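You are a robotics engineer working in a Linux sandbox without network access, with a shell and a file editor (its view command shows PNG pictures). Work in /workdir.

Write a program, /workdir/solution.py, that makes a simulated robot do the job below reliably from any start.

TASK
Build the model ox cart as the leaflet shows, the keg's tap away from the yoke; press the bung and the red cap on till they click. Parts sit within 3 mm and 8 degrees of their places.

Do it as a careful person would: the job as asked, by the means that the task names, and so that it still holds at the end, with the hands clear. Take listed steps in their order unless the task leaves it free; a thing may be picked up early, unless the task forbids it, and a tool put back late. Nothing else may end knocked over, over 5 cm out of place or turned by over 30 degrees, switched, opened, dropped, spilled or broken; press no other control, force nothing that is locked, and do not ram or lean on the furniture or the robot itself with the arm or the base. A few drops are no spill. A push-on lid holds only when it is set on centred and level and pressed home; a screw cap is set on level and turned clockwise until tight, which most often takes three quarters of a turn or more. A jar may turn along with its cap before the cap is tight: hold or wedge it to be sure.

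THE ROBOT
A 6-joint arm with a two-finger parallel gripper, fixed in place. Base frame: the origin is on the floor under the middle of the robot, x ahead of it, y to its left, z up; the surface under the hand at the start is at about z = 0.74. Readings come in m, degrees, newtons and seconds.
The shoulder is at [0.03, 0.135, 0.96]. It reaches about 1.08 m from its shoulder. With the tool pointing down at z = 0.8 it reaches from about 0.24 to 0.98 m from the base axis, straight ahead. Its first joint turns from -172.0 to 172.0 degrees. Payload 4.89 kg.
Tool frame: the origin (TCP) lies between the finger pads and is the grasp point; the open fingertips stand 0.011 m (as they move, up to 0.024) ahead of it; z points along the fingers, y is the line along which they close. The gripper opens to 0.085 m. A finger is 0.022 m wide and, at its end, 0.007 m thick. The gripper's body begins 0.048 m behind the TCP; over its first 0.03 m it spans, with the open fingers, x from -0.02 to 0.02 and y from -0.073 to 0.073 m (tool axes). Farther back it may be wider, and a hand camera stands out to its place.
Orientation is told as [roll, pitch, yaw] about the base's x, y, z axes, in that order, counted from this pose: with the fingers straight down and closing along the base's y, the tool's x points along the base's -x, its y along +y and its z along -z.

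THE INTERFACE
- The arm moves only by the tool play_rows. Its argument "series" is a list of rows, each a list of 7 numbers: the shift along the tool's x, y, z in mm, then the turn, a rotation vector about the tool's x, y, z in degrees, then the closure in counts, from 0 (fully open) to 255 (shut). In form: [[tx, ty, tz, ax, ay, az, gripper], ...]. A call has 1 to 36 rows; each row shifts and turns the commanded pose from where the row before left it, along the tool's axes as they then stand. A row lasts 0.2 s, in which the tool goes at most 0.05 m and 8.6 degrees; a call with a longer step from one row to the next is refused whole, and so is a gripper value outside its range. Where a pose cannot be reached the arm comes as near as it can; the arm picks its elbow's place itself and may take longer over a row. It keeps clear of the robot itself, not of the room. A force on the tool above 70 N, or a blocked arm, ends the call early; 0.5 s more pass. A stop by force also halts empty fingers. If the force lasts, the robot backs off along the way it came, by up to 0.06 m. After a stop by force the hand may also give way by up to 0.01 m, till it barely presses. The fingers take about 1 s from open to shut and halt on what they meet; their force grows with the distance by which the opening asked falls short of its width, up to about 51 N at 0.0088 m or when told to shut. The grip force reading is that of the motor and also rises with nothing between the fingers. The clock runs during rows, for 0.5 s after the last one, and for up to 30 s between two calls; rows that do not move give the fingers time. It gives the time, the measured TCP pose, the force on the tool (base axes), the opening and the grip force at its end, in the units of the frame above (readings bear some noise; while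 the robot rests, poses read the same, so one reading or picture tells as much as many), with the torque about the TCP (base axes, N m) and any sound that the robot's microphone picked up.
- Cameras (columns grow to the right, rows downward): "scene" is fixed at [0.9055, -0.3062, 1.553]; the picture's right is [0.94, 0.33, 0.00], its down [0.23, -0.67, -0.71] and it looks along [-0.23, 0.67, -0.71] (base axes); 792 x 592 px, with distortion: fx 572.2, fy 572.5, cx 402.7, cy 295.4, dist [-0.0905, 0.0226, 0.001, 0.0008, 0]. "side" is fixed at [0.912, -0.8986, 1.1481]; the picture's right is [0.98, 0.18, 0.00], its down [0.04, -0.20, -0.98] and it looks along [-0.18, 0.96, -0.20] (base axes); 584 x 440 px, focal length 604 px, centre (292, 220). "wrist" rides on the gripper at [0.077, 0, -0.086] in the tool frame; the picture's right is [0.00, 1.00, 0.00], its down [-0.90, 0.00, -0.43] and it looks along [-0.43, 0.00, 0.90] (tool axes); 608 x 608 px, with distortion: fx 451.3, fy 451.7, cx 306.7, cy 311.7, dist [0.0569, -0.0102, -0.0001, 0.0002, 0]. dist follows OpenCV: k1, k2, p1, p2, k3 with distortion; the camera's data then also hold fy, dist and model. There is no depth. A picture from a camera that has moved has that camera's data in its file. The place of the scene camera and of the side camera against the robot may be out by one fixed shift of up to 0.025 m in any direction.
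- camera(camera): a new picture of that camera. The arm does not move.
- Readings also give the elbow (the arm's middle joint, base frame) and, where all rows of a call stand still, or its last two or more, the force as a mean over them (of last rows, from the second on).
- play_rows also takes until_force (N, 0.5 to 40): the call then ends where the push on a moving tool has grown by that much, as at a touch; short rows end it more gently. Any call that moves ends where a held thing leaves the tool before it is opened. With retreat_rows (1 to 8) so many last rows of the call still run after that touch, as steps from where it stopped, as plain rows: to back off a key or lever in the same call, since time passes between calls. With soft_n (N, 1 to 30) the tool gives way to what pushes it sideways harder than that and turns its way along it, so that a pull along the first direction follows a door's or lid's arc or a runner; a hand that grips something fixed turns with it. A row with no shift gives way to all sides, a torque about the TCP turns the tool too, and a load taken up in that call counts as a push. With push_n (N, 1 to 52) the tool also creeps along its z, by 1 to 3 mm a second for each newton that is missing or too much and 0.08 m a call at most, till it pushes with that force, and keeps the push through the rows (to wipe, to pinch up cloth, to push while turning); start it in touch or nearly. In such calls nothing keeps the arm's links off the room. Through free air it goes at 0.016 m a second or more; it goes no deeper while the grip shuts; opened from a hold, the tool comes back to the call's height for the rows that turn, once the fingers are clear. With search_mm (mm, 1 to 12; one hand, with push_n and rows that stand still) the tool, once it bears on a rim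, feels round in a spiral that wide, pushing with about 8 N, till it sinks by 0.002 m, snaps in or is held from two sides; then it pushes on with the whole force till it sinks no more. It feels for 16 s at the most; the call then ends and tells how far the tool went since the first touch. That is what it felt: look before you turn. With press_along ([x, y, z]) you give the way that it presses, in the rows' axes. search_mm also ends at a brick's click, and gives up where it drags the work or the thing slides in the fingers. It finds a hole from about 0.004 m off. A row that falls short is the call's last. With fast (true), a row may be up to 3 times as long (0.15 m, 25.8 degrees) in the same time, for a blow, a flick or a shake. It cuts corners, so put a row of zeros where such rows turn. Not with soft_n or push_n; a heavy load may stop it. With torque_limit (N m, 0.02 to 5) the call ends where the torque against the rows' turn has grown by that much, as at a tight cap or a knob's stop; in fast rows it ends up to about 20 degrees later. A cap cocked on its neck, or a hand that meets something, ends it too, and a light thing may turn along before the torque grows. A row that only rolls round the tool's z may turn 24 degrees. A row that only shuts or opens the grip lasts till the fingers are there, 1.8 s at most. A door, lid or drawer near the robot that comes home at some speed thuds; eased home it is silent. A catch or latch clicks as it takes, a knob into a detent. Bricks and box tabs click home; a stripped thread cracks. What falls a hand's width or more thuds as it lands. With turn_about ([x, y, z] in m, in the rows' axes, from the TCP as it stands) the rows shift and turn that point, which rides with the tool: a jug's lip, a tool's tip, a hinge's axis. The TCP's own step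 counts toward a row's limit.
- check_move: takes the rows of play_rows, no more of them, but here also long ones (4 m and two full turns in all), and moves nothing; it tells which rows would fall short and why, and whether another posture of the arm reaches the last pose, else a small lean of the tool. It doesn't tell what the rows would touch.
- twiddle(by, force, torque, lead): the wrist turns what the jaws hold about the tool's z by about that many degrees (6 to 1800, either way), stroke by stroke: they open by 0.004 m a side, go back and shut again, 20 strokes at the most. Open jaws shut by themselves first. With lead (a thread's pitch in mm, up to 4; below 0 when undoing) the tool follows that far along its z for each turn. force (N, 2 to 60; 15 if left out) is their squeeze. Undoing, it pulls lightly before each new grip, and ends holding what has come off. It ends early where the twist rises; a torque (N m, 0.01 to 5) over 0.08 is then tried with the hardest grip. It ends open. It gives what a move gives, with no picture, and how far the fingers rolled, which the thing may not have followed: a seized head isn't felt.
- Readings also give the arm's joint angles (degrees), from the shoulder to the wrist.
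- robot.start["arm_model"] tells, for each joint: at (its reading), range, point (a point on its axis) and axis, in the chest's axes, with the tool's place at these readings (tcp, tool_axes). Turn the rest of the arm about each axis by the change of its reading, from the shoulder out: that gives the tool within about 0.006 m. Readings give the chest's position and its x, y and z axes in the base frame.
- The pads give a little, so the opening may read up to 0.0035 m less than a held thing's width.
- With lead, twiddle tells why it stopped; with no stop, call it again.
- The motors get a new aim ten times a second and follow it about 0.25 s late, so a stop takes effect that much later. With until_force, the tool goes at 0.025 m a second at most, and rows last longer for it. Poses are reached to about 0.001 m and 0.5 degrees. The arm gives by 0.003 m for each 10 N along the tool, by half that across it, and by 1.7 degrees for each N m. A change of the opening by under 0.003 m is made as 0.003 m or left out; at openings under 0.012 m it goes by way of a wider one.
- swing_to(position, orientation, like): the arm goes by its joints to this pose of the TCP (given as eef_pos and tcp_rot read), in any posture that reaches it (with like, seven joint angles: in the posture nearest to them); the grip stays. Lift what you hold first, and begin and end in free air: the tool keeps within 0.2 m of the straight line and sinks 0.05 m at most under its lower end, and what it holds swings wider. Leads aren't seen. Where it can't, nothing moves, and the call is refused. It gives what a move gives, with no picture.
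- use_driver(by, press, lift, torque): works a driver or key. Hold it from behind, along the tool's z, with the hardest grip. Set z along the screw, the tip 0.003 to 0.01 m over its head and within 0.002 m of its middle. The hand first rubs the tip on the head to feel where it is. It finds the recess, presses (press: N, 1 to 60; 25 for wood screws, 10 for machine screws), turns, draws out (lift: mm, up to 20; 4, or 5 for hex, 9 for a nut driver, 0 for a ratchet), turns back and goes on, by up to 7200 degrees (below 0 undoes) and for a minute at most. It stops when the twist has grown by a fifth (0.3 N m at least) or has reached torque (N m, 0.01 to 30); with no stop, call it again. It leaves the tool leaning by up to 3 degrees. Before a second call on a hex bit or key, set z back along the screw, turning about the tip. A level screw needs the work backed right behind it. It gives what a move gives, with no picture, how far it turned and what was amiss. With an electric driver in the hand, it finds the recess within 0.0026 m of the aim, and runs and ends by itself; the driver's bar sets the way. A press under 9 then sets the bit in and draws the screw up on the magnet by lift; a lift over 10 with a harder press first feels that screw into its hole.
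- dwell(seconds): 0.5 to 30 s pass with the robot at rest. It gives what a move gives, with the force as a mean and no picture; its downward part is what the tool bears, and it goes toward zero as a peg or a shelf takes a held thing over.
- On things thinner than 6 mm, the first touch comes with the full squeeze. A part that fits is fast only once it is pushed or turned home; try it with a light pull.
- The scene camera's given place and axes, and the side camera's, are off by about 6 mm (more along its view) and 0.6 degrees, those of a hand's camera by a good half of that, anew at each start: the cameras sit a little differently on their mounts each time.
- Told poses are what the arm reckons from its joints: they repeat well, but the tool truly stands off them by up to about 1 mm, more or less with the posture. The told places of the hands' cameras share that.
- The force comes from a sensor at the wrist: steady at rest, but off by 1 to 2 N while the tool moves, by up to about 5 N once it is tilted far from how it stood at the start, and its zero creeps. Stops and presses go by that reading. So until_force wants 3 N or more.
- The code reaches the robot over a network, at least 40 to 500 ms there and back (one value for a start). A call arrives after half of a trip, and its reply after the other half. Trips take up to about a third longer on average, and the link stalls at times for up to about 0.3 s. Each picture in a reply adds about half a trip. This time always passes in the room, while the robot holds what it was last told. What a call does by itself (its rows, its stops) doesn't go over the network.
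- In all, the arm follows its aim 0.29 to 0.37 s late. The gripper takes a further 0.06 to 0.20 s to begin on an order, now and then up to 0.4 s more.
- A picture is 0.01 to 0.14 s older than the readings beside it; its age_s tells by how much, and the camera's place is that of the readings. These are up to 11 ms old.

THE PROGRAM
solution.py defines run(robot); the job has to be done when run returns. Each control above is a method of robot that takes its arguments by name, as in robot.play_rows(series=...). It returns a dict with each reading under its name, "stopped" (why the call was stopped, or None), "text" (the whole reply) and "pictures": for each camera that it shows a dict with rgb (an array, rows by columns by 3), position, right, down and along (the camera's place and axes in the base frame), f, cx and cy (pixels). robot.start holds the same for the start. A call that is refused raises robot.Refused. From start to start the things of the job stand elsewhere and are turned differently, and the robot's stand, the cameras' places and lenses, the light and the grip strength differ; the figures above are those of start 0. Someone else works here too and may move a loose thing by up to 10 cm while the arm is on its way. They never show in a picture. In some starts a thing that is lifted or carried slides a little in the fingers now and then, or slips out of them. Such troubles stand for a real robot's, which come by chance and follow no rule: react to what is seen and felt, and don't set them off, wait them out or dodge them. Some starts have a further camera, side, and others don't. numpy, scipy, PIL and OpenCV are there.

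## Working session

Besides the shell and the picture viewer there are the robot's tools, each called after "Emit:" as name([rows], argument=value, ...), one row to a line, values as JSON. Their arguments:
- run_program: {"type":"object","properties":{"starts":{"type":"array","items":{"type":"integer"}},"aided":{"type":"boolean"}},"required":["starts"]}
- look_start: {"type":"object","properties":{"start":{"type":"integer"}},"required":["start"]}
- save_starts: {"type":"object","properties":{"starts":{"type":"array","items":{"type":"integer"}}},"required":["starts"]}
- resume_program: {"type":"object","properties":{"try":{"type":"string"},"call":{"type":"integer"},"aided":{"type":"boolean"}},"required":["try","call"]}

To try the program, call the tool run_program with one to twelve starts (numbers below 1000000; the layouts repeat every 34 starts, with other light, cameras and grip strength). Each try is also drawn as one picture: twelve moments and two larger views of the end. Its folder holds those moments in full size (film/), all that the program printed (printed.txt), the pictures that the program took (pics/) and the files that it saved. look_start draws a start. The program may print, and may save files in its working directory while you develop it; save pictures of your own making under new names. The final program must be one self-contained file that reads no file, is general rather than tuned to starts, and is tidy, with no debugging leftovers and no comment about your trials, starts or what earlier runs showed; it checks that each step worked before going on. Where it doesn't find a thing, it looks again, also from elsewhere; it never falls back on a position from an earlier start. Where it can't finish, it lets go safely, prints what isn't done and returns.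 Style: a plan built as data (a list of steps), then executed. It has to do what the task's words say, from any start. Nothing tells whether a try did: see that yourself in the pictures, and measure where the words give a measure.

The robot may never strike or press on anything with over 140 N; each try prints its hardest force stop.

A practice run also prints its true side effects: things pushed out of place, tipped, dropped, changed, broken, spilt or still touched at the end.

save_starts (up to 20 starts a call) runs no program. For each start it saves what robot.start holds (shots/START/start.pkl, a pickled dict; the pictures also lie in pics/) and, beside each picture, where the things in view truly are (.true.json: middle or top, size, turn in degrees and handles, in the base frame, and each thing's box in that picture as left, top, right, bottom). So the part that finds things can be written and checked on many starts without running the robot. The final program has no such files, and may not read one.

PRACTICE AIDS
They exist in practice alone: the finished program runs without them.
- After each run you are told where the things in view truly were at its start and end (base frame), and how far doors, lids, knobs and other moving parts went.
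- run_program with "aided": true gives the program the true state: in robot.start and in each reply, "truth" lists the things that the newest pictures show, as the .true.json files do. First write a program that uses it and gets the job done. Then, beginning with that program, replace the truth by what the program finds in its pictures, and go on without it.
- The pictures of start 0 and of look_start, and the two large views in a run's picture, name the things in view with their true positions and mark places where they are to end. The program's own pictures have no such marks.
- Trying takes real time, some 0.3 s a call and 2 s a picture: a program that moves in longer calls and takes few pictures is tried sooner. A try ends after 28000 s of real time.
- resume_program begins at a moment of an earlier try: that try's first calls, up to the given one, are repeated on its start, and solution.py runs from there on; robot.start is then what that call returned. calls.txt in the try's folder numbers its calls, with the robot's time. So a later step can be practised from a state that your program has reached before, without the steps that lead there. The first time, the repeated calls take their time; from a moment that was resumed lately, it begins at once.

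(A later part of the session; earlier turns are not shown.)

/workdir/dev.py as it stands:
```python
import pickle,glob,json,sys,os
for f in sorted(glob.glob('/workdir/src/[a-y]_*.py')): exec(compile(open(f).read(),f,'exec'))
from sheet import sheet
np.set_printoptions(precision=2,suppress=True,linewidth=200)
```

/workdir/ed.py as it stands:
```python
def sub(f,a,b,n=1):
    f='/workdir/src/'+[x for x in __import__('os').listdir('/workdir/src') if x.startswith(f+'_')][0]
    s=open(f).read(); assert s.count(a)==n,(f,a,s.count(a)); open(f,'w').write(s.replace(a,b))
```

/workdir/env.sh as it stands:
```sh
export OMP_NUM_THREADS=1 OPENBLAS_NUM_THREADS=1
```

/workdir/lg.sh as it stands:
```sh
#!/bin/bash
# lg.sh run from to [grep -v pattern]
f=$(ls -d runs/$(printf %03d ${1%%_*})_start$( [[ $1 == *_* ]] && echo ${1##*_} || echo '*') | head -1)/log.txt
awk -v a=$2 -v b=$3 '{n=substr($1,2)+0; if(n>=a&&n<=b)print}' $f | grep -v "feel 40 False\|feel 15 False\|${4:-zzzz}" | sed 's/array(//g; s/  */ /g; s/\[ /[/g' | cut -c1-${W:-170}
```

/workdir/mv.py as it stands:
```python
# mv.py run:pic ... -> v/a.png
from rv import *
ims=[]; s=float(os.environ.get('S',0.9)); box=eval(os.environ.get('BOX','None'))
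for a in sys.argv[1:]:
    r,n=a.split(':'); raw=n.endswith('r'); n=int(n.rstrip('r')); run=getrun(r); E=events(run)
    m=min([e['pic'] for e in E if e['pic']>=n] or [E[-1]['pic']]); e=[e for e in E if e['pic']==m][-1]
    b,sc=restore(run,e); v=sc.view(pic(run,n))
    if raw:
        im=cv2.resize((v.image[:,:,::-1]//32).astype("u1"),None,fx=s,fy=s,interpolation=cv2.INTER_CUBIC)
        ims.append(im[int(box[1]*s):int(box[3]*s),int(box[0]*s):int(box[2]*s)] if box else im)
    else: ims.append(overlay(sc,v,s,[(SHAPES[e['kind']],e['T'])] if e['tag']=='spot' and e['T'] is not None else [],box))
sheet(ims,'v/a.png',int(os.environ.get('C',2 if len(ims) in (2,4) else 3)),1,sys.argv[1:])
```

View /workdir/runs/024_start66/film.png

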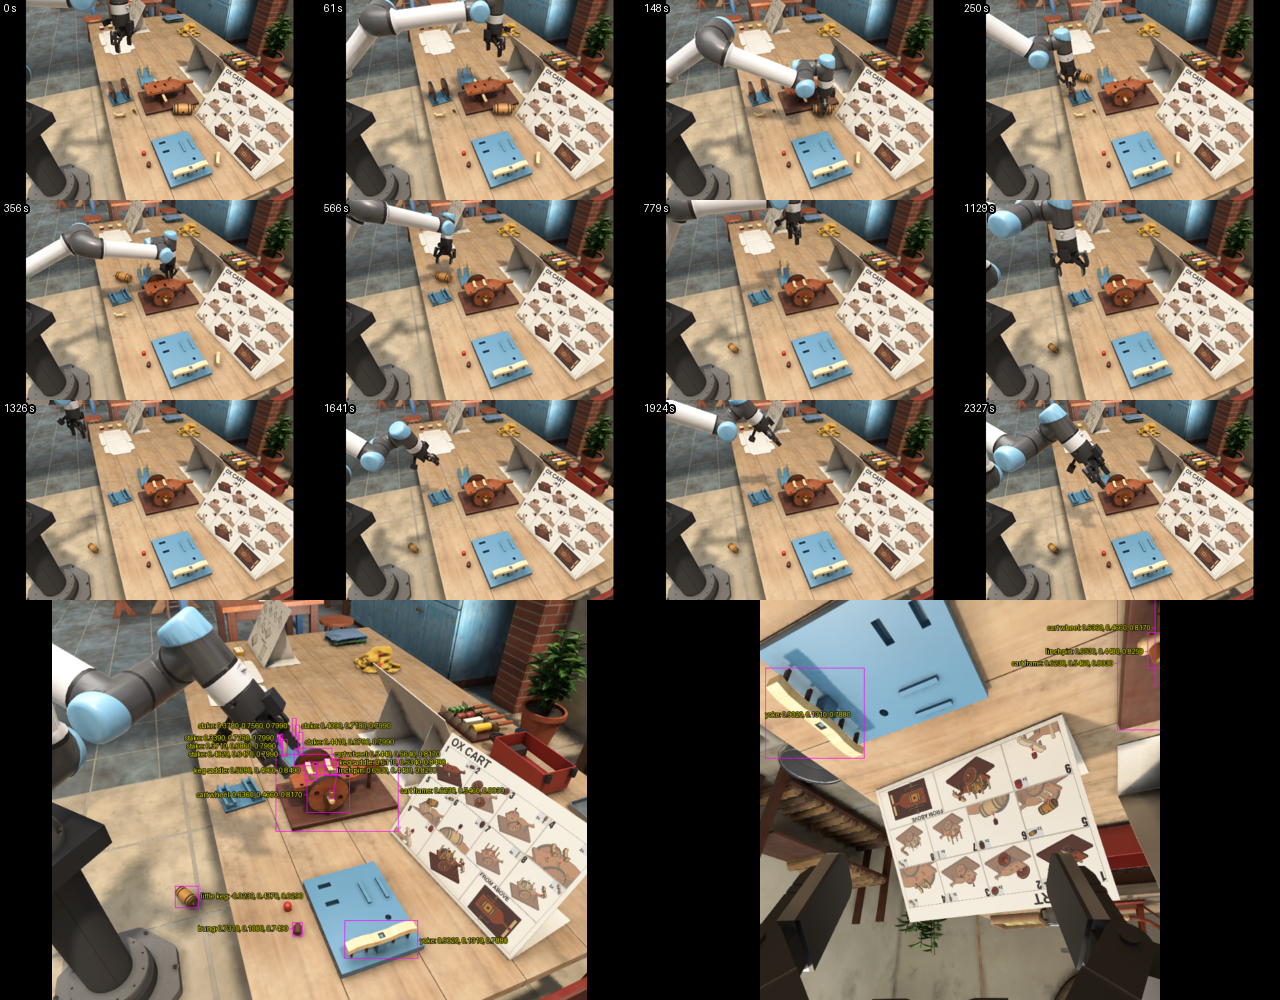

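```bash
cd /workdir; . ./env.sh; W=190 ./lg.sh 24_27 200 272; S=0.85 C=3 python mv.py 24_27:63 24_27:64 24_27:65 24_27:68 24_27:84 24_27:95r
```

```text
[200 p53 761s] feel 9 False before [-0.34 0.03 -0.08] after [0.22 0.61 1.79 -0.33 -0.07 -0.31] [-1.2 0.4 6.3]
[203 p54 766s] refit frame True 0.9 [0.26 0. 0.22 0.02 -0.04 -0.04]
[203 p54 766s] sits saddle True 0.9 [0.24 0.28 -0.08] [-0.53 0.09 -0.32]
[210 p57 784s] spot keg 3 0.9 [-0.37 -0.12 -0.06 -0.21 0.14 -0.08]
[210 p57 787s] take keg [797.7 305.11 786. ] cost 0.0 tilt 0 0 ((0, 0, 0), [0., 1., 0.]), 57) open 68 68
[213 p58 797s] refit keg True 0.94 [0.32 -0.62 -0.13 0. -0.14 0.02]
[216 p58 803s] feel 8 False before [-0.13 0.29 0.25] after [-0.19 0.41 -0.64 0. 0.31 0.11] [-0.7 0.4 0.8]
[218 p58 809s] held 56.8 [-0.4 1.5 -0.2] [-0.38 0. -0.54 0. -0.22 -0. ]
[221 p59 823s] sight 0.84 4 [0.15 -0.04 3.1 -0.14 -0.35 0.02]
[221 p59 823s] refit frame True 0.9 [0.12 0.01 0.07 -0.03 0.02 0.01]
[224 p59 833s] feel 9 False before [-0.27 0.2 -0.31] after [-0.43 0.4 3.16 0.09 -0.25 -0.03] [-2.2 -1.1 7. ]
[227 p60 839s] refit frame True 0.91 [0.01 -0.12 -0.22 -0.06 0.06 -0. ]
[227 p60 839s] sits keg True 0.89 [-0.62 0.46 0.64] [-0.35 0.09 -0.04]
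[232 p62 852s] spot bung 2 0.89 [0.24 -0.18 -0.3 0.36 0.24 0.78]
[232 p62 858s] take bung [917.5 276.75 748.74] cost 2.3 tilt 0 0 ((0, 0, 8.5), [0., 1., 0.]), 18) open 29 29
[234 p63 865s] refit bung True 0.9 [0.09 0.21 0.01 0.08 -0.11 -0.67]
[237 p63 871s] feel 8 False before [0.18 0.41 0.03] after [-0.44 0.29 -0.65 0.03 0.01 -0.09] [-0.3 1.1 0.2]
[239 p63 876s] held 18.0 [-0.4 0. -0.2] [0.22 -0. -0.45 -0. 0.03 0. ]
[242 p64 888s] sight 0.92 4 [0.25 -0.02 -2.71 0. -0.9 -0.12]
[244 p64 894s] feel 7 False before [-0.25 0.25 -0.28] after [-0.35 -0.24 2.01 0.35 -0. 0.09] [-1.3 0.2 5.7]
[252 p66 913s] spot bung 2 0.92 [0.41 0.59 -0.75 -0.35 0.01 -0.07]
[252 p66 914s] take bung [550.06 250.45 748.19] cost 8.8 tilt 60 30 ((0, 0, 11), [0., 1., 0.]), 18) open 29 29
[254 p67 920s] refit bung True 0.93 [0.01 0.06 0.21 -0.03 -0.02 0.05]
[257 p67 926s] feel 8 False before [0.01 0.04 -0.26] after [-0.09 -0.15 0.82 0.27 -0.16 -0.07] [-0.3 -7.3 0.4]
[259 p67 931s] held 17.3 [-0.5 -7.2 -0.4] [-0.82 0. 0.5 -0. -0.08 -0. ]
[262 p68 946s] sight 0.89 4 [-1.97 -0.04 3.39 -0. -2.59 -0.01]
[262 p68 946s] refit keg True 0.91 [-0.43 0.08 0.08 0.15 0.01 0.16]
[265 p68 955s] feel 9 True before [-0.44 0.09 -0.13] after [-0.25 0.09 9.52 -0.01 -0. 0. ] [-0.8 -3. 2.6]
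[266 p68 958s] bear [-0.31 -2.39 12.5 ] [0.2 0.2 -0.7 0.22 -0.03 0.05] [-1.2 -4.3 10.9]
[267 p68 961s] bear [-0.32 -2.38 19.5 ] [-0.1 0. -0.5 0.27 -0.19 -0.04] [-0.1 -4.4 15.7]
[271 p69 970s] refit keg True 0.89 [0.63 0.67 -0.26 0.26 0.09 0.07]
[271 p69 970s] sits bung False 0.04 [0.02 -0.54 7.1 ] [0.36 0.12 0. ]
```

View /workdir/v/a.png

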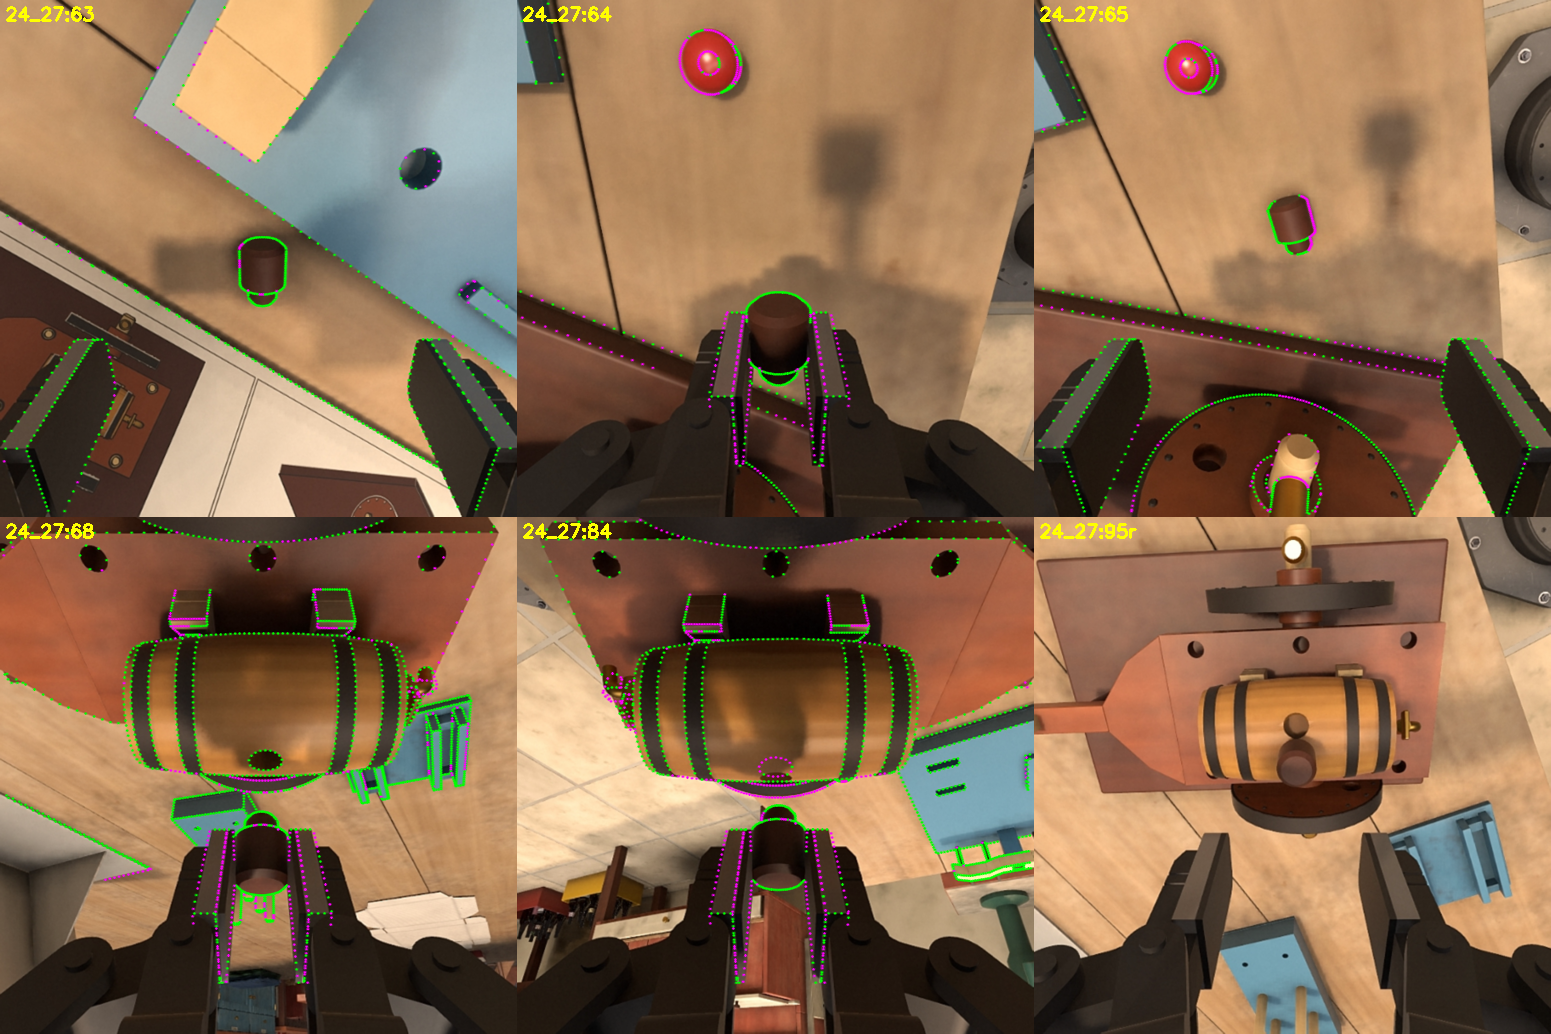

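```bash
cd /workdir; . ./env.sh; for s in 32 3 5 64 24 19 28 48; do echo == $s; awk '/take bung/{f=1} /take stake/{f=0} f' runs/024_start$s/log.txt | grep "take bung\|sight\|feel 9\|feel 12\|feel 4 \|bear\|sits bung\|sits keg\|snap\|PRINT\|push" | sed 's/array(//g; s/  */ /g; s/\[ /[/g; s/before \[[^]]*\]//; s/ [0-9]*s\]/]/' | awk '/bear/{n++; if(n>2 && 0) next} {print}' | cut -c1-110 | tail -22 | grep -v "bear \[[^]]* \(2[5-9]\|3[0-9]\|4[0-9]\)\.[0-9 ]*\]"; done
```

```text
== 32
[262 p70] take bung [730.86 108.11 747.88] cost 8.8 tilt 60 30 ((0, 0, 11), [0., 1., 0.]), 18) open 29 29
[271 p71] PRINT fit bung: the arm was stopped on its way
[282 p75] take bung [769.78 -0.03 747.9 ] cost 9.2 tilt 52 38 ((0, 0, 13.5), [0., 1., 0.]), 18) open 29 29
[292 p77] sight 0.93 4 [0.22 -0.38 0. -0.3 0.24 0.09]
[295 p77] feel 9 True  after [-0.11 0.53 9.26 0.04 -0.2 -0.07] [0.8 1. 3.2]
[296 p77] bear [0.72 1. 11.9 ] [0.4 -0.6 -0.5 -0.02 -0.13 -0.04] [-0.3 1.7 7.9]
[297 p77] bear [0.74 1. 18.9 ] [0.1 -0.4 -0.7 -0.04 -0.25 0.02] [-1.2 2.4 15.3]
[301 p78] sits bung True 0.88 [0.18 -0.01 8.52] [0.38 -2.63 0. ]
[305 p79] sits bung True 0.9 [-0.11 -0.07 8.08] [0.6 -5.34 -0. ]
[308 p79] feel 4 True  after [-0.36 -0.45 9.11 -0.15 0.06 -0.01] [-0.2 0.2 1.1]
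[309 p79] push 3 [-0.2 0.7 -0.3] [-0.4 -0.3 3.1]
[310 p79] bear [0.4 -0.3 12.6] [0.1 0. -1.3 0.07 -0.07 -0. ] [-0.5 0. 8.9]
[311 p79] bear [0.4 -0.3 19.6] [-0.7 0.4 -0.9 0.07 -0.21 0. ] [0.8 -1.5 16.1]
[314 p79] TEXT None ['heard: snap'] [-0.6, -0.4, 31.2]
[327 p83] sits keg True 0.87 [0.28 -0.25 0.62] [0.71 -0.02 -0.17]
== 3
[233 p61] take bung [723.39 126.6 749.22] cost 8.8 tilt 60 30 ((0, 0, 11), [0., 1., 0.]), 18) open 29 29
[246 p63] sight 0.86 4 [-0.39 -0.08 -0.24 0.16 -0.26 -0.14]
[249 p63] feel 9 True  after [0.32 -0.1 9.56 0.37 0.09 0.05] [-0.9 0.6 -0.9]
[250 p63] bear [-0.53 0.21 8.6 ] [-0.2 0.6 -0.5 -0.26 0.11 0.05] [-1.2 -0.9 5. ]
[251 p63] bear [-0.55 0.21 15.6 ] [0. 0. -1. 0.26 0.02 0. ] [-0.5 0. 11.9]
[255 p64] sits bung True 0.37 [0.03 0.67 2.16] [-1.92 1.08 -0. ]
[258 p65] sits bung True 0.38 [0.01 0.36 2.4 ] [-5.66 5.13 -0. ]
[261 p65] feel 4 True  after [-0.26 0.06 12.32 -0.29 -0.15 -0.27] [-0.8 0.4 1.1]
[262 p65] push 3 [-2.2 -0.9 -0.1] [0.2 -0.1 2.6]
[263 p65] bear [-0.7 -0.9 11.7] [0.4 0.6 -0.5 0.07 -0.21 0. ] [0.5 -1.1 10. ]
[264 p65] bear [-0.7 -0.9 18.7] [0.4 -0.2 -0.2 0.07 -0.21 0. ] [-0.5 -1. 16.9]
[267 p65] TEXT None ['heard: snap'] [-12.1, -1.0, 32.2]
[280 p69] sits keg False 0.9 [-3.11 -0.47 0.52] [0.09 -0.12 0.13]
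[286 p72] sits keg False 0.88 [-3.22 -0.5 0.9 ] [1.26 -0.24 0.25]
[286 p72] PRINT check cart: the keg is out of place
[304 p77] sight 0.88 4 [-0.07 -0.03 -0.53 0.2 0.05 -0.09]
[307 p77] feel 9 False  after [-0.01 -0.31 3.51 -0.14 0.16 -0.11] [-1. -1. 5.7]
[310 p78] sits keg True 0.86 [-0.03 -0.24 0.47] [0.99 -0.04 0.14]
[320 p82] sits keg True 0.91 [0.43 -0.33 0.83] [-2.79 -0.05 0.05]
== 5
[282 p72] take bung [669.87 119.27 748.99] cost 9.5 tilt 53 37 ((0, 0, 13.5), [0., 1., 0.]), 18) open 29 29
[293 p74] sight 0.88 4 [0.17 0.04 0.14 0.03 0.05 0.01]
[296 p74] feel 9 True  after [0.02 -0.71 9.37 0.5 -0.43 0.19] [-1.4 0.7 3.4]
[297 p74] bear [-1.07 0.43 12.6 ] [0.3 0.2 -0.7 -0.13 0.01 0.04] [-1.4 0. 9.2]
[298 p74] bear [-1.05 0.45 19.6 ] [0.4 0.4 -0.8 0.29 -0.27 -0. ] [-2.2 -0.2 15.2]
[302 p75] sits bung True 0.87 [0.11 0.02 8.37] [0.42 -1.47 -0. ]
[306 p76] sits bung True 0.89 [-0.32 -0.03 7.26] [-0.01 -4.77 -0. ]
[309 p76] feel 4 True  after [0.16 0.11 9.35 -0.47 0.39 0.14] [-0.3 0.7 2.3]
[310 p76] push 3 [-1. -1.3 0.3] [0.1 1.3 3.6]
[311 p76] bear [0. 1.2 12.7] [0.6 0.5 -1.4 0.14 -0.14 0. ] [-0.1 1.4 8.7]
[312 p76] bear [0. 1.2 19.7] [-0.1 -0.4 -0.5 0.14 -0.14 -0. ] [0. 1.2 16. ]
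[314 p76] TEXT None ['heard: snap'] [0.1, 0.0, 24.4]
[326 p80] sits keg True 0.9 [1.5 -0.06 0.61] [-0.36 -0.1 -0.21]
== 64
[271 p67] bear [0.02 0.44 12.1 ] [0.3 0.2 -0.5 0.12 0.23 0.05] [-0.2 -0.8 9.8]
[272 p67] bear [0.03 0.47 19.1 ] [0.1 0.4 -0.5 -0.12 -0.23 -0.05] [-1.1 -2.1 14.9]
[276 p68] sits bung True 0.39 [0.02 0.12 -0.01] [-0.9 -0.3 -0. ]
[279 p69] sits bung False 0.12 [0.02 0.12 -0.01] [-0.9 -0.3 -0. ]
[284 p71] sits bung False 0.7 [-1.28 1.78 3.4 ] [-24.68 -6.32 0. ]
[284 p71] PRINT press bung: the bung is not where it was
[291 p73] take bung [548.04 381.32 916.52] cost 2.0 tilt 24 15 ((0, 0, 8.5), [0., 1., 0.]), 18) open 29 29
[301 p75] sight 0.86 4 [0.19 0.02 -0.07 -0.01 1.23 -0.02]
[304 p75] feel 9 True  after [0.4 -0.09 9.46 0.27 -0.1 0.1 ] [-0.6 -0.2 2.1]
[305 p75] bear [-0.11 0.38 12.4 ] [0.1 0.3 -1. 0.09 -0.26 -0.06] [-0.5 -1.6 9.6]
[306 p75] bear [-0.11 0.38 19.4 ] [-0.2 -0.3 -0.8 0.18 -0.09 0.1 ] [-1.4 -0.8 16.3]
[310 p76] sits bung True 0.8 [0.43 -0.24 8.52] [1.36 -0.77 0. ]
[313 p77] sits bung True 0.89 [0.01 -0.16 7.37] [1.31 -2.7 -0. ]
[316 p77] feel 4 True  after [0.48 0.28 9.51 -0.2 -0.08 0.17] [-0.1 -0.5 1.4]
[317 p77] bear [-0.5 -0.6 12.4] [-0.3 -0.1 -1.3 0.12 -0.19 0. ] [0.1 -0.2 8.6]
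[318 p77] bear [-0.5 -0.6 19.4] [0.7 0.3 -1. 0.04 -0.14 -0. ] [-1. -0.5 17.5]
[322 p77] TEXT stopped in row 3: the force on the tool passed its limit at 70 N (the readings are from after t
[336 p81] sits keg True 0.81 [-0.92 -1.02 0.47] [-1.08 -0.03 0.01]
== 24
[205 p56] take bung [806.7 507.03 747.09] cost 0.6 tilt 1 0 ((0, 0, 8.5), [0., 1., 0.]), 18) open 29 29
[217 p58] sight 0.89 4 [0.09 0.05 -0.01 0.01 -0.4 -0.01]
[227 p60] take bung [250.36 630.82 746.92] cost 8.8 tilt 60 30 ((0, 0, 11), [0., 1., 0.]), 18) open 29 29
[238 p62] sight 0.84 4 [0.23 0.08 -0.02 -0.16 0.54 0.1 ]
[241 p62] feel 9 True  after [-0.12 0.58 8.09 0.32 -0.57 0.15] [-0.2 0.5 1.5]
[242 p62] bear [0.7 0.72 11.8 ] [1.1 0.6 -0.4 0.33 -0.38 -0. ] [-1.3 0.2 7.9]
[243 p62] bear [0.71 0.73 18.8 ] [0.3 -0.3 -1.7 0.07 -0.21 0.05] [-1.6 -0.6 12.9]
[247 p63] sits bung True 0.79 [0.29 -0.02 3.57] [-0.03 3.77 -0. ]
[250 p64] sits bung True 0.88 [-0.1 -0.13 1.54] [1.03 6.23 -0. ]
[253 p64] feel 4 True  after [0.29 0.16 14. -0.09 0.13 -0.2 ] [-1. -0.2 -0.2]
[254 p64] push 3 [1.2 0.2 -0.3] [-1.1 0.5 2.7]
[255 p64] bear [0.1 0.2 11. ] [0.7 0.4 -0.8 0.07 -0.21 -0. ] [-0.4 0.8 8.7]
[256 p64] bear [0.1 0.2 18. ] [0. 1.1 -0.9 0.07 -0.21 -0. ] [2.1 2. 14.3]
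[257 p64] TEXT None ['heard: snap'] [0.2, 1.8, 15.5]
[270 p68] sits keg True 0.84 [0.57 -0.74 0.57] [1.25 -0.17 0.59]
== 19
[385 p95] take bung [851.75 201.67 748.46] cost 9.2 tilt 52 38 ((0, 0, 13.5), [0., 1., 0.]), 18) open 29 29
[397 p97] sight 0.84 4 [0.4 0.18 0.06 -0.34 0.88 0.31]
[400 p97] feel 9 True  after [-0.2 -0.48 9.44 0.27 0.22 0.13] [-1.6 -1.4 3.6]
[401 p97] bear [-1.11 -0.9 12.7 ] [0.1 0.7 -0.6 0.2 0.07 0.04] [-2.5 -2.5 9.1]
[402 p97] bear [-1.11 -0.89 19.7 ] [-0.5 0.3 -0.8 0.27 -0.18 -0.15] [0. -2.8 15.8]
[406 p98] sits bung True 0.88 [0.04 -0.1 8.56] [0.69 -3.71 -0. ]
[410 p99] sits bung True 0.87 [-0.14 -0.16 8.47] [1.24 -6.2 0. ]
[413 p99] feel 4 True  after [0.36 -0.18 9. -0.2 0.11 0.01] [0.9 0.2 1.7]
[414 p99] push 3 [1. -0.8 -0.3] [0.3 0. 3.2]
[415 p99] bear [-0.4 -0.2 12.4] [0.3 -0.4 -1.2 0.35 -0.21 -0. ] [-0.6 0.1 8.7]
[416 p99] bear [-0.4 -0.2 19.4] [0. 0.7 -0.7 0.07 -0.07 -0. ] [-1.3 -0.5 15.4]
[419 p99] TEXT stopped in row 3: the force on the tool passed its limit at 70 N (the readings are from after t
[432 p103] sits keg True 0.9 [-0.91 -0.36 0.53] [-0.14 -0.07 0.19]
== 28
[307 p82] take bung [492.5 439.24 856.09] cost 3.8 tilt 0 0 ((0, 0, 7), [0., 1., 0.]), 18) open 29 29
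[317 p84] sight 0.86 4 [0.23 -0.02 0.1 -0.02 0.76 0.02]
[326 p86] take bung [599.63 549.28 752.01] cost 10.3 tilt 45 45 ((0, 0, 3), [0., 1., 0.]), 18) open 29 29
[336 p88] sight 0.97 4 [-0.21 -0.04 -0.25 0.02 0.47 -0.04]
[346 p90] take bung [649.87 -0.49 748.29] cost 8.8 tilt 60 30 ((0, 0, 11), [0., 1., 0.]), 18) open 29 29
[357 p92] sight 0.79 4 [0.03 0.07 0.09 -0.13 -0.2 0.08]
[360 p92] feel 9 True  after [-0.12 -0.24 9.8 0.14 -0.38 0.05] [-1.1 -0.6 3.3]
[361 p92] bear [-0.99 -0.27 12.9 ] [0.1 0.1 -0.5 -0.06 -0.06 0.05] [-1.6 -0.4 9.8]
[362 p92] bear [-0.98 -0.26 19.9 ] [0.3 0.3 -1. 0.07 -0.21 0.05] [-3.1 -2.7 17.6]
[366 p93] sits bung False 0.09 [-0.22 -1.13 6.55] [0.32 -0.3 0. ]
[371 p95] sits bung True 0.89 [1.36 -1.53 5.24] [11.93 11.81 -0. ]
[374 p96] sits bung True 0.86 [1.01 -0.53 7.77] [9.95 10.34 -0. ]
[377 p96] feel 4 True  after [-0.11 0.05 7.8 -0.09 0.16 -0.21] [-0.2 -0.5 1. ]
[378 p96] push 3 [5.2 -0.9 1.6] [-0.3 -0.2 4.1]
[379 p96] bear [0. -0.2 12.7] [1.2 -0.3 -1.1 -0.06 -0.31 -0. ] [1. -1.6 9.6]
[380 p96] bear [0. -0.2 19.7] [0.4 0. -1. 0.22 -0.01 0. ] [0.6 -0.7 18.1]
[384 p96] TEXT None ['heard: snap'] [-1.0, -2.3, 37.6]
[397 p100] sits keg True 0.86 [-0.39 1.04 0.25] [1.62 0.08 0.31]
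== 48
[213 p57] take bung [806.73 309.35 747.58] cost 0.0 tilt 0 0 ((0, 0, 8.5), [0., 1., 0.]), 18) open 29 29
[225 p59] sight 0.83 4 [0.06 -0. -0.06 0.05 0.23 -0.03]
[234 p61] take bung [698.67 -1.78 747.73] cost 8.8 tilt 60 30 ((0, 0, 11), [0., 1., 0.]), 18) open 29 29
[244 p63] sight 0.85 4 [0.17 -0.19 0.04 0.47 0.19 -0.26]
[247 p63] feel 9 True  after [0. 0.41 9.6 -0.08 -0.03 0.33] [-0.7 0.9 0.9]
[248 p63] bear [0.09 0.84 10.9 ] [-0.2 0.4 -1. 0.26 -0.07 -0.1 ] [-0.6 -0.6 9.2]
[249 p63] bear [0.09 0.87 17.9 ] [0.4 0.1 -0.5 0.13 -0.03 0.05] [-0.9 -1.4 15.4]
[253 p64] sits bung True 0.89 [0.45 1. 2.59] [-9.88 4.37 0. ]
[256 p65] sits bung True 0.86 [0.33 0.8 -0.18] [-9.47 8.38 0. ]
[259 p65] feel 4 True  after [0.35 -0.04 14.03 0.26 0.13 0.03] [-0.6 -0.7 0.4]
[260 p65] push 3 [-4.5 0.5 -0.5] [1.6 0.3 2.5]
[261 p65] bear [0. -0.1 11.8] [-0.6 0.6 -0.8 0. 0. 0. ] [-0.6 0.4 9.9]
[262 p65] TEXT None ['heard: snap'] [-1.1, 0.2, 13.5]
[262 p65] bear [0. -0.1 18.8] [-0.2 0.6 -2.1 0. 0. 0. ] [-1.1 0.2 13.5]
[275 p69] sits keg True 0.88 [-1.28 0.04 0.52] [-0.04 -0.04 -0.18]
```

```bash
cd /workdir; . ./env.sh; S=0.7 C=3 python mv.py 24_27:69 24_27:70r 24_27:71r 24_27:77r 24_27:79 24_27:80r
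```

```text
(no output)
```

View /workdir/v/a.png

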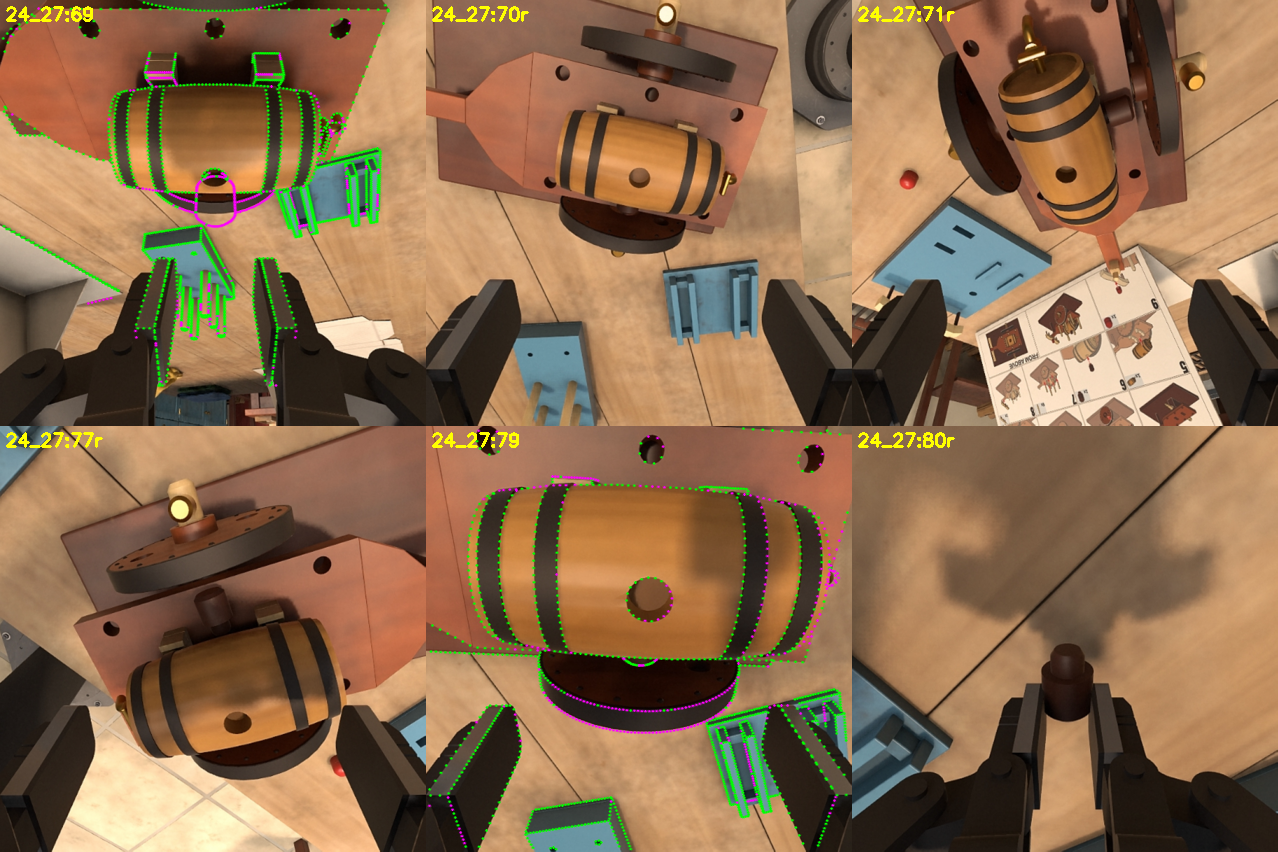

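```bash
cd /workdir; ls -t e*.py dev.py mem.py chaos.py | head; cat e9.py | head -60; cat score.py; cat mem.py | head -30
```

```text
e9.py
e8.py
e7.py
e6.py
e5.py
e4.py
e3.py
e2.py
chaos.py
exp3.py
from ed import sub
sub('e','''        # A middling fit from close by may be of a part that leans on something.
        for seed in range(5, 13 if len(views) < 4 else 5):
            value, T, _ = max(trials, key=lambda t: t[0])
            if 0.35 < value < 0.78:
                value, T, near = refined(T, (3, 3, 4, 25, 25, 15), seed)
                trials.append((value - 0.03, T, near))
''','')
sub('c','"cap": (130, 155)','"cap": (30, 55, 130, 155)')
sub('h','''        fallen = bool(thing and thing.doubted and fixtures)
''','''        fallen = bool(thing and fixtures and (thing.doubted or kind == "cap"))
''')
from rv import *
WANT={'cart wheel':[(-45,67,78),(-45,-67,78)],'linchpin':[(-45,91.8,84.8),(-45,-91.8,84.8)],'keg saddle':[(-73,0,109),(-17,0,109)],'little keg':[(-56.9,0,140)],'bung':[(-45,0,173)],'stake':[(x,y,135.5) for x,y in STAKE_HOLES],'yoke':[(135.4,0,100.5)],'yoke cap':[(135.4,0,128)]}
def score(run):
    n=max(int(f[:-4]) for f in os.listdir(run+'/mine')); tr=pic(run,n)['truth']
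    if not tr: return ''
    fr=[t for t in tr if t['name']=='cart frame']
    if not fr: return 'no frame'
    F=pose(1000*np.array(fr[0]['centre'])*(1,1,0)+TABLE*Z,turn(Z,fr[0]['yaw'])); out={}
    e=events(run)[-1]; mine=[T for k,T,h in e['things'] if k=='frame'][0]
    if angle(mine[:3,0],F[:3,0])<1: F[:3,:3]=turn(Z,bearing(mine[:3,0]))
    for t in tr:
        if t['name'] in WANT:
            p=apply(inv(F),1000*np.array(t['centre'])); d=np.linalg.norm(np.array(WANT[t['name']])-p,axis=1).min()
            out.setdefault(t['name'].split()[-1],[]).append((d,t.get('tilt',0)))
    return ' '.join(f"{k}{len(v)}:{max(d for d,_ in v):.1f}/{max(a for _,a in v)}" for k,v in out.items())
if __name__=='__main__':
    for run in sorted(glob.glob(f'/workdir/runs/{int(sys.argv[1]):03d}_start*')): print(run[14:],score(run))
from rv import *
import resource
def m(t): print(t, resource.getrusage(0).ru_maxrss//1024, round(time.time()-t0), flush=True)
t0=time.time()
run=getrun(sys.argv[1]); n=int(sys.argv[1].split('_')[1])
b=Builder(Fake(n)); sc=b.scene
sc.sweep=lambda k:[pic(run,i) for i in range(1,14)]
sc.views_of=lambda *a:[sc.view(pic(run,i)) for i in range(14,18)]
sp=Scene.spot
def spot(s,kind,*a,**k):
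    r=sp(s,kind,*a,**k); m(f'{kind} {r[0]:.2f}'); return r
Scene.spot=spot
sc.survey(); m('survey')
for number,step in enumerate(PLAN):
    if step.kind in('bung','keg','pin') and step.action=='fit': b.plan_move(step,sc.all(step.kind)[0],0); m(step.kind)
```

```bash
cd /workdir; cat chaos.py | head -60; cat dev.py | head -40; cat exp_common.py | head -30; cat src/e_find.py
```

```text
TRIES = 4
RNG = [None]; DROPPED = set()
@wrap(Builder, 'insert')
def _(old, s, step):
    sc, arm = s.scene, s.arm
    if RNG[0] is None: RNG[0] = np.random.default_rng(int(sc.all('frame')[0].T[0, 3]) // 5 + SALT)
    rng = RNG[0]
    if step.host not in RACKS and step.kind not in DROPPED and step.kind in CHAOS:
        DROPPED.add(step.kind)
        T = hover(s.move.site, s.move.put); back = (arm.aim - T)[:3, 3] * (1, 1, 0)
        T = shifted(T, rng.uniform(10, 130) * unit(back)); T[2, 3] = max(T[2, 3], TABLE + 185)
        sc.travel(T); arm.open_to(arm.opening + 12); arm.shut(); arm.open_to(0)
        P('CHAOS', step.kind, apply(inv(sc.all('frame')[0].T), T[:3, 3]))
        raise Setback('let go on purpose')
    return old(s, step)
@wrap(Builder, 'build')
def _(old, s):
    skipped = []
    while True:
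        left = old(s)
        if not left or PLAN[left[0]].kind not in ('pin', 'bung', 'stake'): return skipped + left
        n = left[0]; skipped.append(n); P('SKIP', PLAN[n].action, PLAN[n].kind)
        gone = [t for t in s.scene.all(PLAN[n].kind) if t not in s.done.values() and not t.host]
        for m in range(n, n + 1 + (PLAN[n].kind == 'bung' and PLAN[n].action == 'fit')): s.done[m] = gone[0] if gone else None; PLAN[m] = PLAN[m]._replace(action='skip')
import pickle,glob,json,sys,os
for f in sorted(glob.glob('/workdir/src/[a-y]_*.py')): exec(compile(open(f).read(),f,'exec'))
from sheet import sheet
np.set_printoptions(precision=2,suppress=True,linewidth=200)
import pickle
CAMP=np.array([77,0,-86.]); CAMR=np.array([[0,1,0],[-0.9022,0,-0.4313],[-0.4313,0,0.9022]]).T
def campose(eye,target,down):
    a=unit(np.array(target,float)-eye)
    d=np.array(down,float); d=unit(d-a*(d@a))
    R=np.c_[np.cross(d,a),d,a]@CAMR.T
    R=Rotation.from_matrix(R).as_matrix()
    return pose(np.array(eye)-R@CAMP,R)
class A:
    def __init__(s,robot):
        s.r=robot; s.K=Kinematics(robot.start); s.last=robot.start; s.T=told_pose(robot.start); s.g=0; s.log=[]; s.cmd=s.T.copy()
    def rows(s,poses,g=None,**kw):
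        if g is not None: s.g=g
        out=[];P=s.cmd
        for Q in poses:
            D=inv(P)@Q; out.append([*map(float,D[:3,3]),*map(float,rotvec(D[:3,:3])),int(s.g)]); P=Q
        for i in range(0,len(out),36):
            s.last=s.r.play_rows(series=out[i:i+36],**kw)
        s.T=told_pose(s.last); s.cmd=s.T.copy()
        return s.last
    def line(s,T,step=40,g=None,still=1,**kw):
        d,a=apart(s.cmd,T); n=max(1,int(np.ceil(max(d/step,a/8))))
        return s.rows([between(s.cmd,T,(i+1)/n) for i in range(n)]+[T]*still,g,**kw)
    def jmove(s,T,top=1000):
        q0=s.K.joints(s.cmd); 
        a=s.cmd.copy(); b=T.copy()
        for P in (a,b):
            while P[2,3]<top and s.K.joints(shifted(P,10*Z)) is not None: P[2,3]+=10
        qa,qb=s.K.joints(a),s.K.joints(b)
        ps=[]


# ---------------------------------------------------------------- finding things

def tint(rgb):
    c = np.log(rgb + 6.0)
    return np.stack([c[..., 0] - c[..., 1], c[..., 1] - c[..., 2], c.mean(-1)], -1)


def palette_from(views):
    """For each pixel code, the chance of each paint. The commonest colour at table height is the table's."""
    tints = []
    for view in views:
        uv = np.mgrid[4:view.size[0]:8, 4:view.size[1]:8].reshape(2, -1).T
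        reach = np.linalg.norm(view.on_level(uv, TABLE)[:, :2], axis=1)
        uv = uv[(reach > 550) & (reach < 900)]
        tints.append(tint(view.image[uv[:, 1], uv[:, 0]] / FINE))
    tints = np.concatenate(tints)
    table = np.median(tints, 0)
    for _ in range(12):
        weight = np.exp(-0.5 * (((tints - table) / (0.03, 0.03, 0.3)) ** 2).sum(1))
        table = weight @ tints / weight.sum()
    colours = tint(np.mgrid[2:256:4, 2:256:4, 2:256:4].reshape(3, -1).T) - table
    chances = np.zeros((len(colours), len(TINTS)), np.float32)
    for number, paint in enumerate(PAINTS):
        for share, (mean, spread, (a, b, c)) in zip((2, 0.5) if paint == "table" else (1, 0.7), TINTS[paint]):
            C = np.outer(spread, spread) * np.array([[1, a, b], [a, 1, c], [b, c, 1]])
            far = (((colours - mean) @ np.linalg.inv(C)) * (colours - mean)).sum(1)
            chances[:, number] += share * (1 + far / 8) ** -5.5 / np.sqrt(np.linalg.det(C))
    chances /= chances.sum(1, keepdims=True) + 0.3
    browns = [PAINTS.index("bed"), PAINTS.index("dark")]
    chances[:, browns] += 0.6 * chances[:, browns[::-1]]
    chances[:, PAINTS.index("white")] = np.interp(colours[:, 1], (-0.4, -0.28, -0.16, -0.02), (0, 1, 1, 0))
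    return chances


def shown_dots(shape, T, view, others):
    """Which of a shape's painted points a view shows."""
    points = apply(T, shape.dots + 0.5 * shape.normals)
    use = (unit(view.T[:3, 3] - points) * (shape.normals @ T[:3, :3].T)).sum(1) > 0.3
    use[use] = view.sees(points[use], [(shape, T), *others])
    return use


def paint_match(shape, poses, views, shown, palette):
    """For each pose, how well the colours in the views fit a shape's paints."""
    total = np.zeros(len(poses))
    for view, use in zip(views, shown):
        points = shape.dots[use] @ poses[:, :3, :3].transpose(0, 2, 1) + poses[:, None, :3, 3]
        uv = (view.project(points) + 0.5).clip(0, view.size - 1).astype(int)
        total += palette[view.code(uv), shape.paint[use]].sum(1)
    return total / max(1, np.sum(shown))


def settle(shape, T, views, others, palette, spread, seed=0):
    """Moves a rough pose, by about the spread (mm, degrees), to where the colours fit best."""
    chance = np.random.default_rng(seed)
    for scale in (1.0, 0.5):
        shown = [shown_dots(shape, T, v, others) for v in views]
        centre, width = np.zeros(6), scale * np.array(spread, float)
        for _ in range(5):
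            steps = centre + width * chance.standard_normal((48, 6))
            poses = np.tile(np.eye(4), (len(steps), 1, 1))
            poses[:, :3, :3] = Rotation.from_rotvec(steps[:, 3:], degrees=True).as_matrix() @ T[:3, :3]
            poses[:, :3, 3] = apply(T, shape.middle) + steps[:, :3] - poses[:, :3, :3] @ shape.middle
            value = paint_match(shape, poses, views, shown, palette) - 0.002 * ((steps / spread) ** 2).sum(1)
            best = steps[np.argsort(-value)[:8]]
            centre, width = best.mean(0), 0.7 * best.std(0) + 0.35 * width
        T = shifted(pivoted(T, from_rotvec(centre[3:]), shape.middle), centre[:3])
    return T


def merit(shape, T, views, others, palette):
    """From 0 to 1: how surely the views show this shape at this pose."""
    share, count = agreement(shape, T, views, others)
    match = paint_match(shape, T[None], views, [shown_dots(shape, T, v, others) for v in views], palette)[0]
    return share * min(1.0, 0.15 + 1.3 * match) * count / (count + 8)


@functools.cache
def stencils(kind, fallen):
    """For each way to rest: its pose, points on top with their paints, and points just outside the outline."""
    shape, found = SHAPES[kind], []
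    for rest in RESTS[kind][:2 if kind == "keg" else None] + ODD_RESTS.get(kind, []) * fallen:
        top = np.flatnonzero((shape.normals @ rest[2, :3] > 0.5)
                             & ~shape.hides(shape.dots + 0.5 * shape.normals, apply(inv(rest), 1e4 * Z)))
        top = top[np.linspace(0, len(top) - 1, min(len(top), 36)).astype(int)]
        corners = apply(rest, shape.corners)
        ring = (corners[:, None, :2] + circle(3 + shape.radius / 12, 8)).reshape(-1, 2)
        ring = ring[np.resize(ConvexHull(ring).vertices, len(ConvexHull(ring).vertices) + 1)]
        walked = np.r_[0, np.cumsum(np.linalg.norm(np.diff(ring, axis=0), axis=1))]
        stops = np.linspace(0, walked[-1], 20, endpoint=False)
        halo = np.c_[(*(np.interp(stops, walked, c) for c in ring.T), np.full(20, min(12, corners[:, 2].mean())))]
        if kind == "hem":
            halo = np.repeat(halo[halo[:, 1] < 8], 2, 0)
        found.append((rest, apply(rest, shape.dots[top]), shape.paint[top], halo))
    return found


def footholds(xy, fixtures):
    """The level places at these points where something could lie: on the table or on top of a fixture."""
    found = []
    for level in (0, 7, 14.6, 18, 28, 104):
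        points = np.c_[xy, np.full(len(xy), TABLE + level)]
        below, above = (gaps(points + dz * Z, fixtures, 2) for dz in (-3, 3.5))
        found.append(points[((below < 0) | (level == 0)) & (above > 0)])
    return np.concatenate(found)


def guesses(kind, views, others, fixtures, palette, centre, span, fallen=False):
    """Rough poses within span of a centre at which the views show a thing's paints, unexplained by other things.

    A thing that may have fallen is also looked for in odd poses.
    """
    shape = SHAPES[kind]
    paints = np.unique(shape.paint)
    cell = np.clip(shape.radius / 20, 2, 5)
    count = int(2 * (span + 1.5 * shape.radius + 20) / cell)
    corner = centre[:2] - cell * count / 2
    tall = [(s, T) for s, T in others if not any(s is f for f, _ in fixtures)]
    images, chances = [], (150 * palette[:, paints]).astype(np.uint8)
    for view in views:
        seen = ~view.covered([*view.blockers, *tall])
        fresh = seen & ~view.covered(fixtures, [PAINTS[p] for p in paints])
        images.append(np.dstack([chances[view.code()] * fresh[..., None], seen * np.uint8(150)]))

    @functools.cache
    def layer(level):
        total = np.zeros((count, count, len(paints) + 1), np.uint16)
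        for view, image in zip(views, images):
            total += view.from_above(image, np.r_[corner, TABLE + 6 * level], cell, count)
        return (total[..., :-1] * (np.float32(150) / (total[..., -1:] + 60))).astype(np.uint8).reshape(-1, len(paints)).T.copy()

    def rate(places, yaws):
        rates = np.zeros((len(yaws), len(places)), np.float32)
        cells = np.round((places[:, :2] - corner) / cell).astype(int) @ (1, count)
        steps = np.array([np.round((points @ turn(Z, yaw).T)[:, :2] / cell).astype(int) @ (1, count) for yaw in yaws])
        for ground in np.unique(places[:, 2]):
            on = np.flatnonzero(places[:, 2] == ground)
            levels = np.round((points[:, 2] + ground - TABLE) / 6).astype(int)
            rates[:, on] = sum(np.float32(w / 150) * layer(level)[c].take(cells[on] + step[:, None], mode="clip")
                               for w, level, c, step in zip(weights, levels, channels, steps.T))
        return rates

    ticks = np.arange(-span, span + 1, 2 * cell)
    grid = np.stack(np.meshgrid(ticks, ticks), -1).reshape(-1, 2) + centre[:2]
    wanted = (np.linalg.norm(grid - centre[:2], axis=1) <= span + cell) & (np.linalg.norm(grid, axis=1) < REACH + shape.radius)
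    places = footholds(grid[wanted], fixtures)
    found = []
    for rest, dots, paint, halo in stencils(kind, fallen):
        points, weights = np.r_[dots, halo], np.r_[np.full(len(dots), 1 / len(dots)), np.full(len(halo), -0.7 / len(halo))]
        channels = np.searchsorted(paints, np.r_[paint, np.full(len(halo), np.bincount(paint).argmax())])
        inner, outer = np.sort(np.linalg.norm(halo[:, :2], axis=1))[[0, -1]]
        likely = places[rate(places, (0, 45, 90, 135)).max(0) > 0.03]
        yaws = np.arange(0, 360, 10.0)
        rates = rate(likely, yaws)
        for _ in range(6):
            if not rates.size or rates.max() < 0.08:
                break
            i, j = np.unravel_index(rates.argmax(), rates.shape)
            close = np.linalg.norm(likely - likely[j], axis=1) < 0.7 * outer
            alike = np.abs((yaws - yaws[i] + 180) % 360 - 180) < (50 if outer > 1.2 * inner else 181)
            rates[np.ix_(alike, close)] = -1
            fine = likely[j] + cell * np.array([(x, y, 0) for x in range(-3, 4) for y in range(-3, 4)])
            turns = yaws[i] + np.arange(-8, 9, 2)
            finer = rate(fine, turns)
            i, j = np.unravel_index(finer.argmax(), finer.shape)
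            found.append((finer.max(), pose(fine[j], turn(Z, turns[i])) @ rest))
    found.sort(key=lambda f: -f[0])
    return [T for value, T in found[:16 if fallen else 8] if value > 0.5 * found[0][0]]


def keg_turned_right(T, views, others, palette):
    """The keg's body looks alike all round and from both ends: its tap and bung hole tell how it lies."""
    trials = []
    for end, roll in itertools.product((0, 180), np.arange(0, 360, 15)):
        U = T @ pose(R=turn(Z, end) @ turn(X, roll))
        U = fit(SHAPES["fittings"], U, views, stiffness((0.3, 0.3, 0.3, 8, 0.3, 0.3), U[:3, :3]), others, (6, 3), None, 0 * X)
        trials.append((merit(SHAPES["fittings"], U, views, others, palette), U))
    return fit(SHAPES["keg"], max(trials, key=lambda t: t[0])[1], views, stiffness((2, 2, 2, 3, 3, 3)), others, (3, 2))


def best_outlined(shape, T, poses, views, others):
    """Of many poses near T, the one whose edges the views show best."""
    traces = [Trace(shape, T, view, others) for view in views]
    return poses[np.argmax(sum(t.support(poses) for t in traces if len(t.uv)))]


def outlines_on(fixture, kind, views):
    """Rough poses on top of a fixture, by edges alone: for a part that has the fixture's colour."""
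    shape, T = fixture
    grid = np.mgrid[shape.lo[0]:shape.hi[0]:2.5, shape.lo[1]:shape.hi[1]:2.5, :1].reshape(3, -1).T
    places, found = footholds(apply(T, grid)[:, :2], [fixture]), []
    for level in set(places[:, 2]) - {TABLE}:
        on = places[places[:, 2] == level]
        for rest, yaw in itertools.product(RESTS[kind], range(0, 360, 20)):
            if abs(rest[2, 2]) < 0.5 or not yaw:
                poses = np.array([pose(place, turn(Z, yaw)) for place in on]) @ rest
                found.append(best_outlined(SHAPES[kind], pose(on.mean(0), turn(Z, yaw)) @ rest, poses, views, ()))
    return found


def leaflet_at(hem, views, others, palette):
    """How well the views show a leaflet that stands at a hem, with its print or its back to the robot, and its pose."""
    shape, found = SHAPES["leaflet"], []
    steps = np.array([pose((x, y, 0), turn(Z, a)) for x in range(-90, 91, 5) for y in range(-18, 19, 4) for a in range(-3, 4)])
    strip = np.array([(x, y, 1.66 * y) for x in range(-200, 201, 8) for y in range(10, 60, 6)])
    for printed, side in ((True, np.eye(4)), (False, pose(190 * Y, turn(Z, 180)))):
        T = best_outlined(shape, hem @ side, hem @ steps @ side, views, others)
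        T = fit(shape, T, views, stiffness((8, 8, 0.1, 0.02, 0.02, 3)), others)
        points = apply(T @ inv(side), strip)
        codes = np.concatenate([v.code(v.project(points[v.sees(points, others)]).astype(int)) for v in views])
        inked = palette[codes, PAINTS.index("dark")].sum() > 0.07 * len(codes)
        share, count = agreement(shape, T, views, others)
        found.append((share * count / (count + 60) - 0.2 * (inked != printed), T))
    return max(found, key=lambda f: f[0])


def best_fit(kind, starts, views, others, palette):
    """The best pose that can be made of some rough ones, and its merit."""
    shape, fixture = SHAPES[kind], SHAPES[kind].radius > 80

    def refined(T, spread, seed=None):
        near = [v for v in views if v.inside(v.project(apply(T, shape.middle)), -0.6 * shape.radius)]
        if seed is not None:
            T = settle(shape, T, near, others, palette, spread, seed)
        T = fit(shape, T, near, stiffness(np.maximum(spread, (0, 0, 1, 0, 0, 0))), others)
        return merit(shape, T, near, others, palette), T, near

    level = (8, 8, 0.1, 0.02, 0.02, 6) if fixture else (3, 3, 0.1, 0.5, 0.5, 8)
    seeds = [0] if fixture else [None, 0]
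    trials = [refined(T, level, seed) for T in starts for seed in seeds]
    trials.sort(key=lambda t: -t[0])
    if not trials:
        return 0.0, None
    if fixture:
        steps = np.array([shifted(pivoted(np.eye(4), turn(Z, a), shape.middle), (x, y, 0))
                          for x in range(-18, 19, 3) for y in range(-18, 19, 3) for a in np.arange(-10.5, 11, 1.5)])
        trials += [refined(best_outlined(shape, T, T @ steps, near, others), level) for _, T, near in trials[:3]]
    else:
        for seed, (_, T, _) in enumerate([trials[0]] + trials[:4]):
            value, T, near = refined(T, (3, 3, 4, 10, 10, 8), seed or None)
            trials.append((value - 0.03, T, near))
    if kind == "cap":
        # From above, a cap on its head has much the same outline as an upright one: its socket tells them apart.
        trials = [(value * (1 + 0.3 * agreement(SHAPES["socket"], T, near, others)[0]), T, near) for value, T, near in trials]
    value, T, near = max(trials, key=lambda t: t[0])
    if kind == "keg" and value > 0.3:
        T = keg_turned_right(T, near, others, palette)
        value = merit(shape, T, near, others, palette)
    return value, T
```

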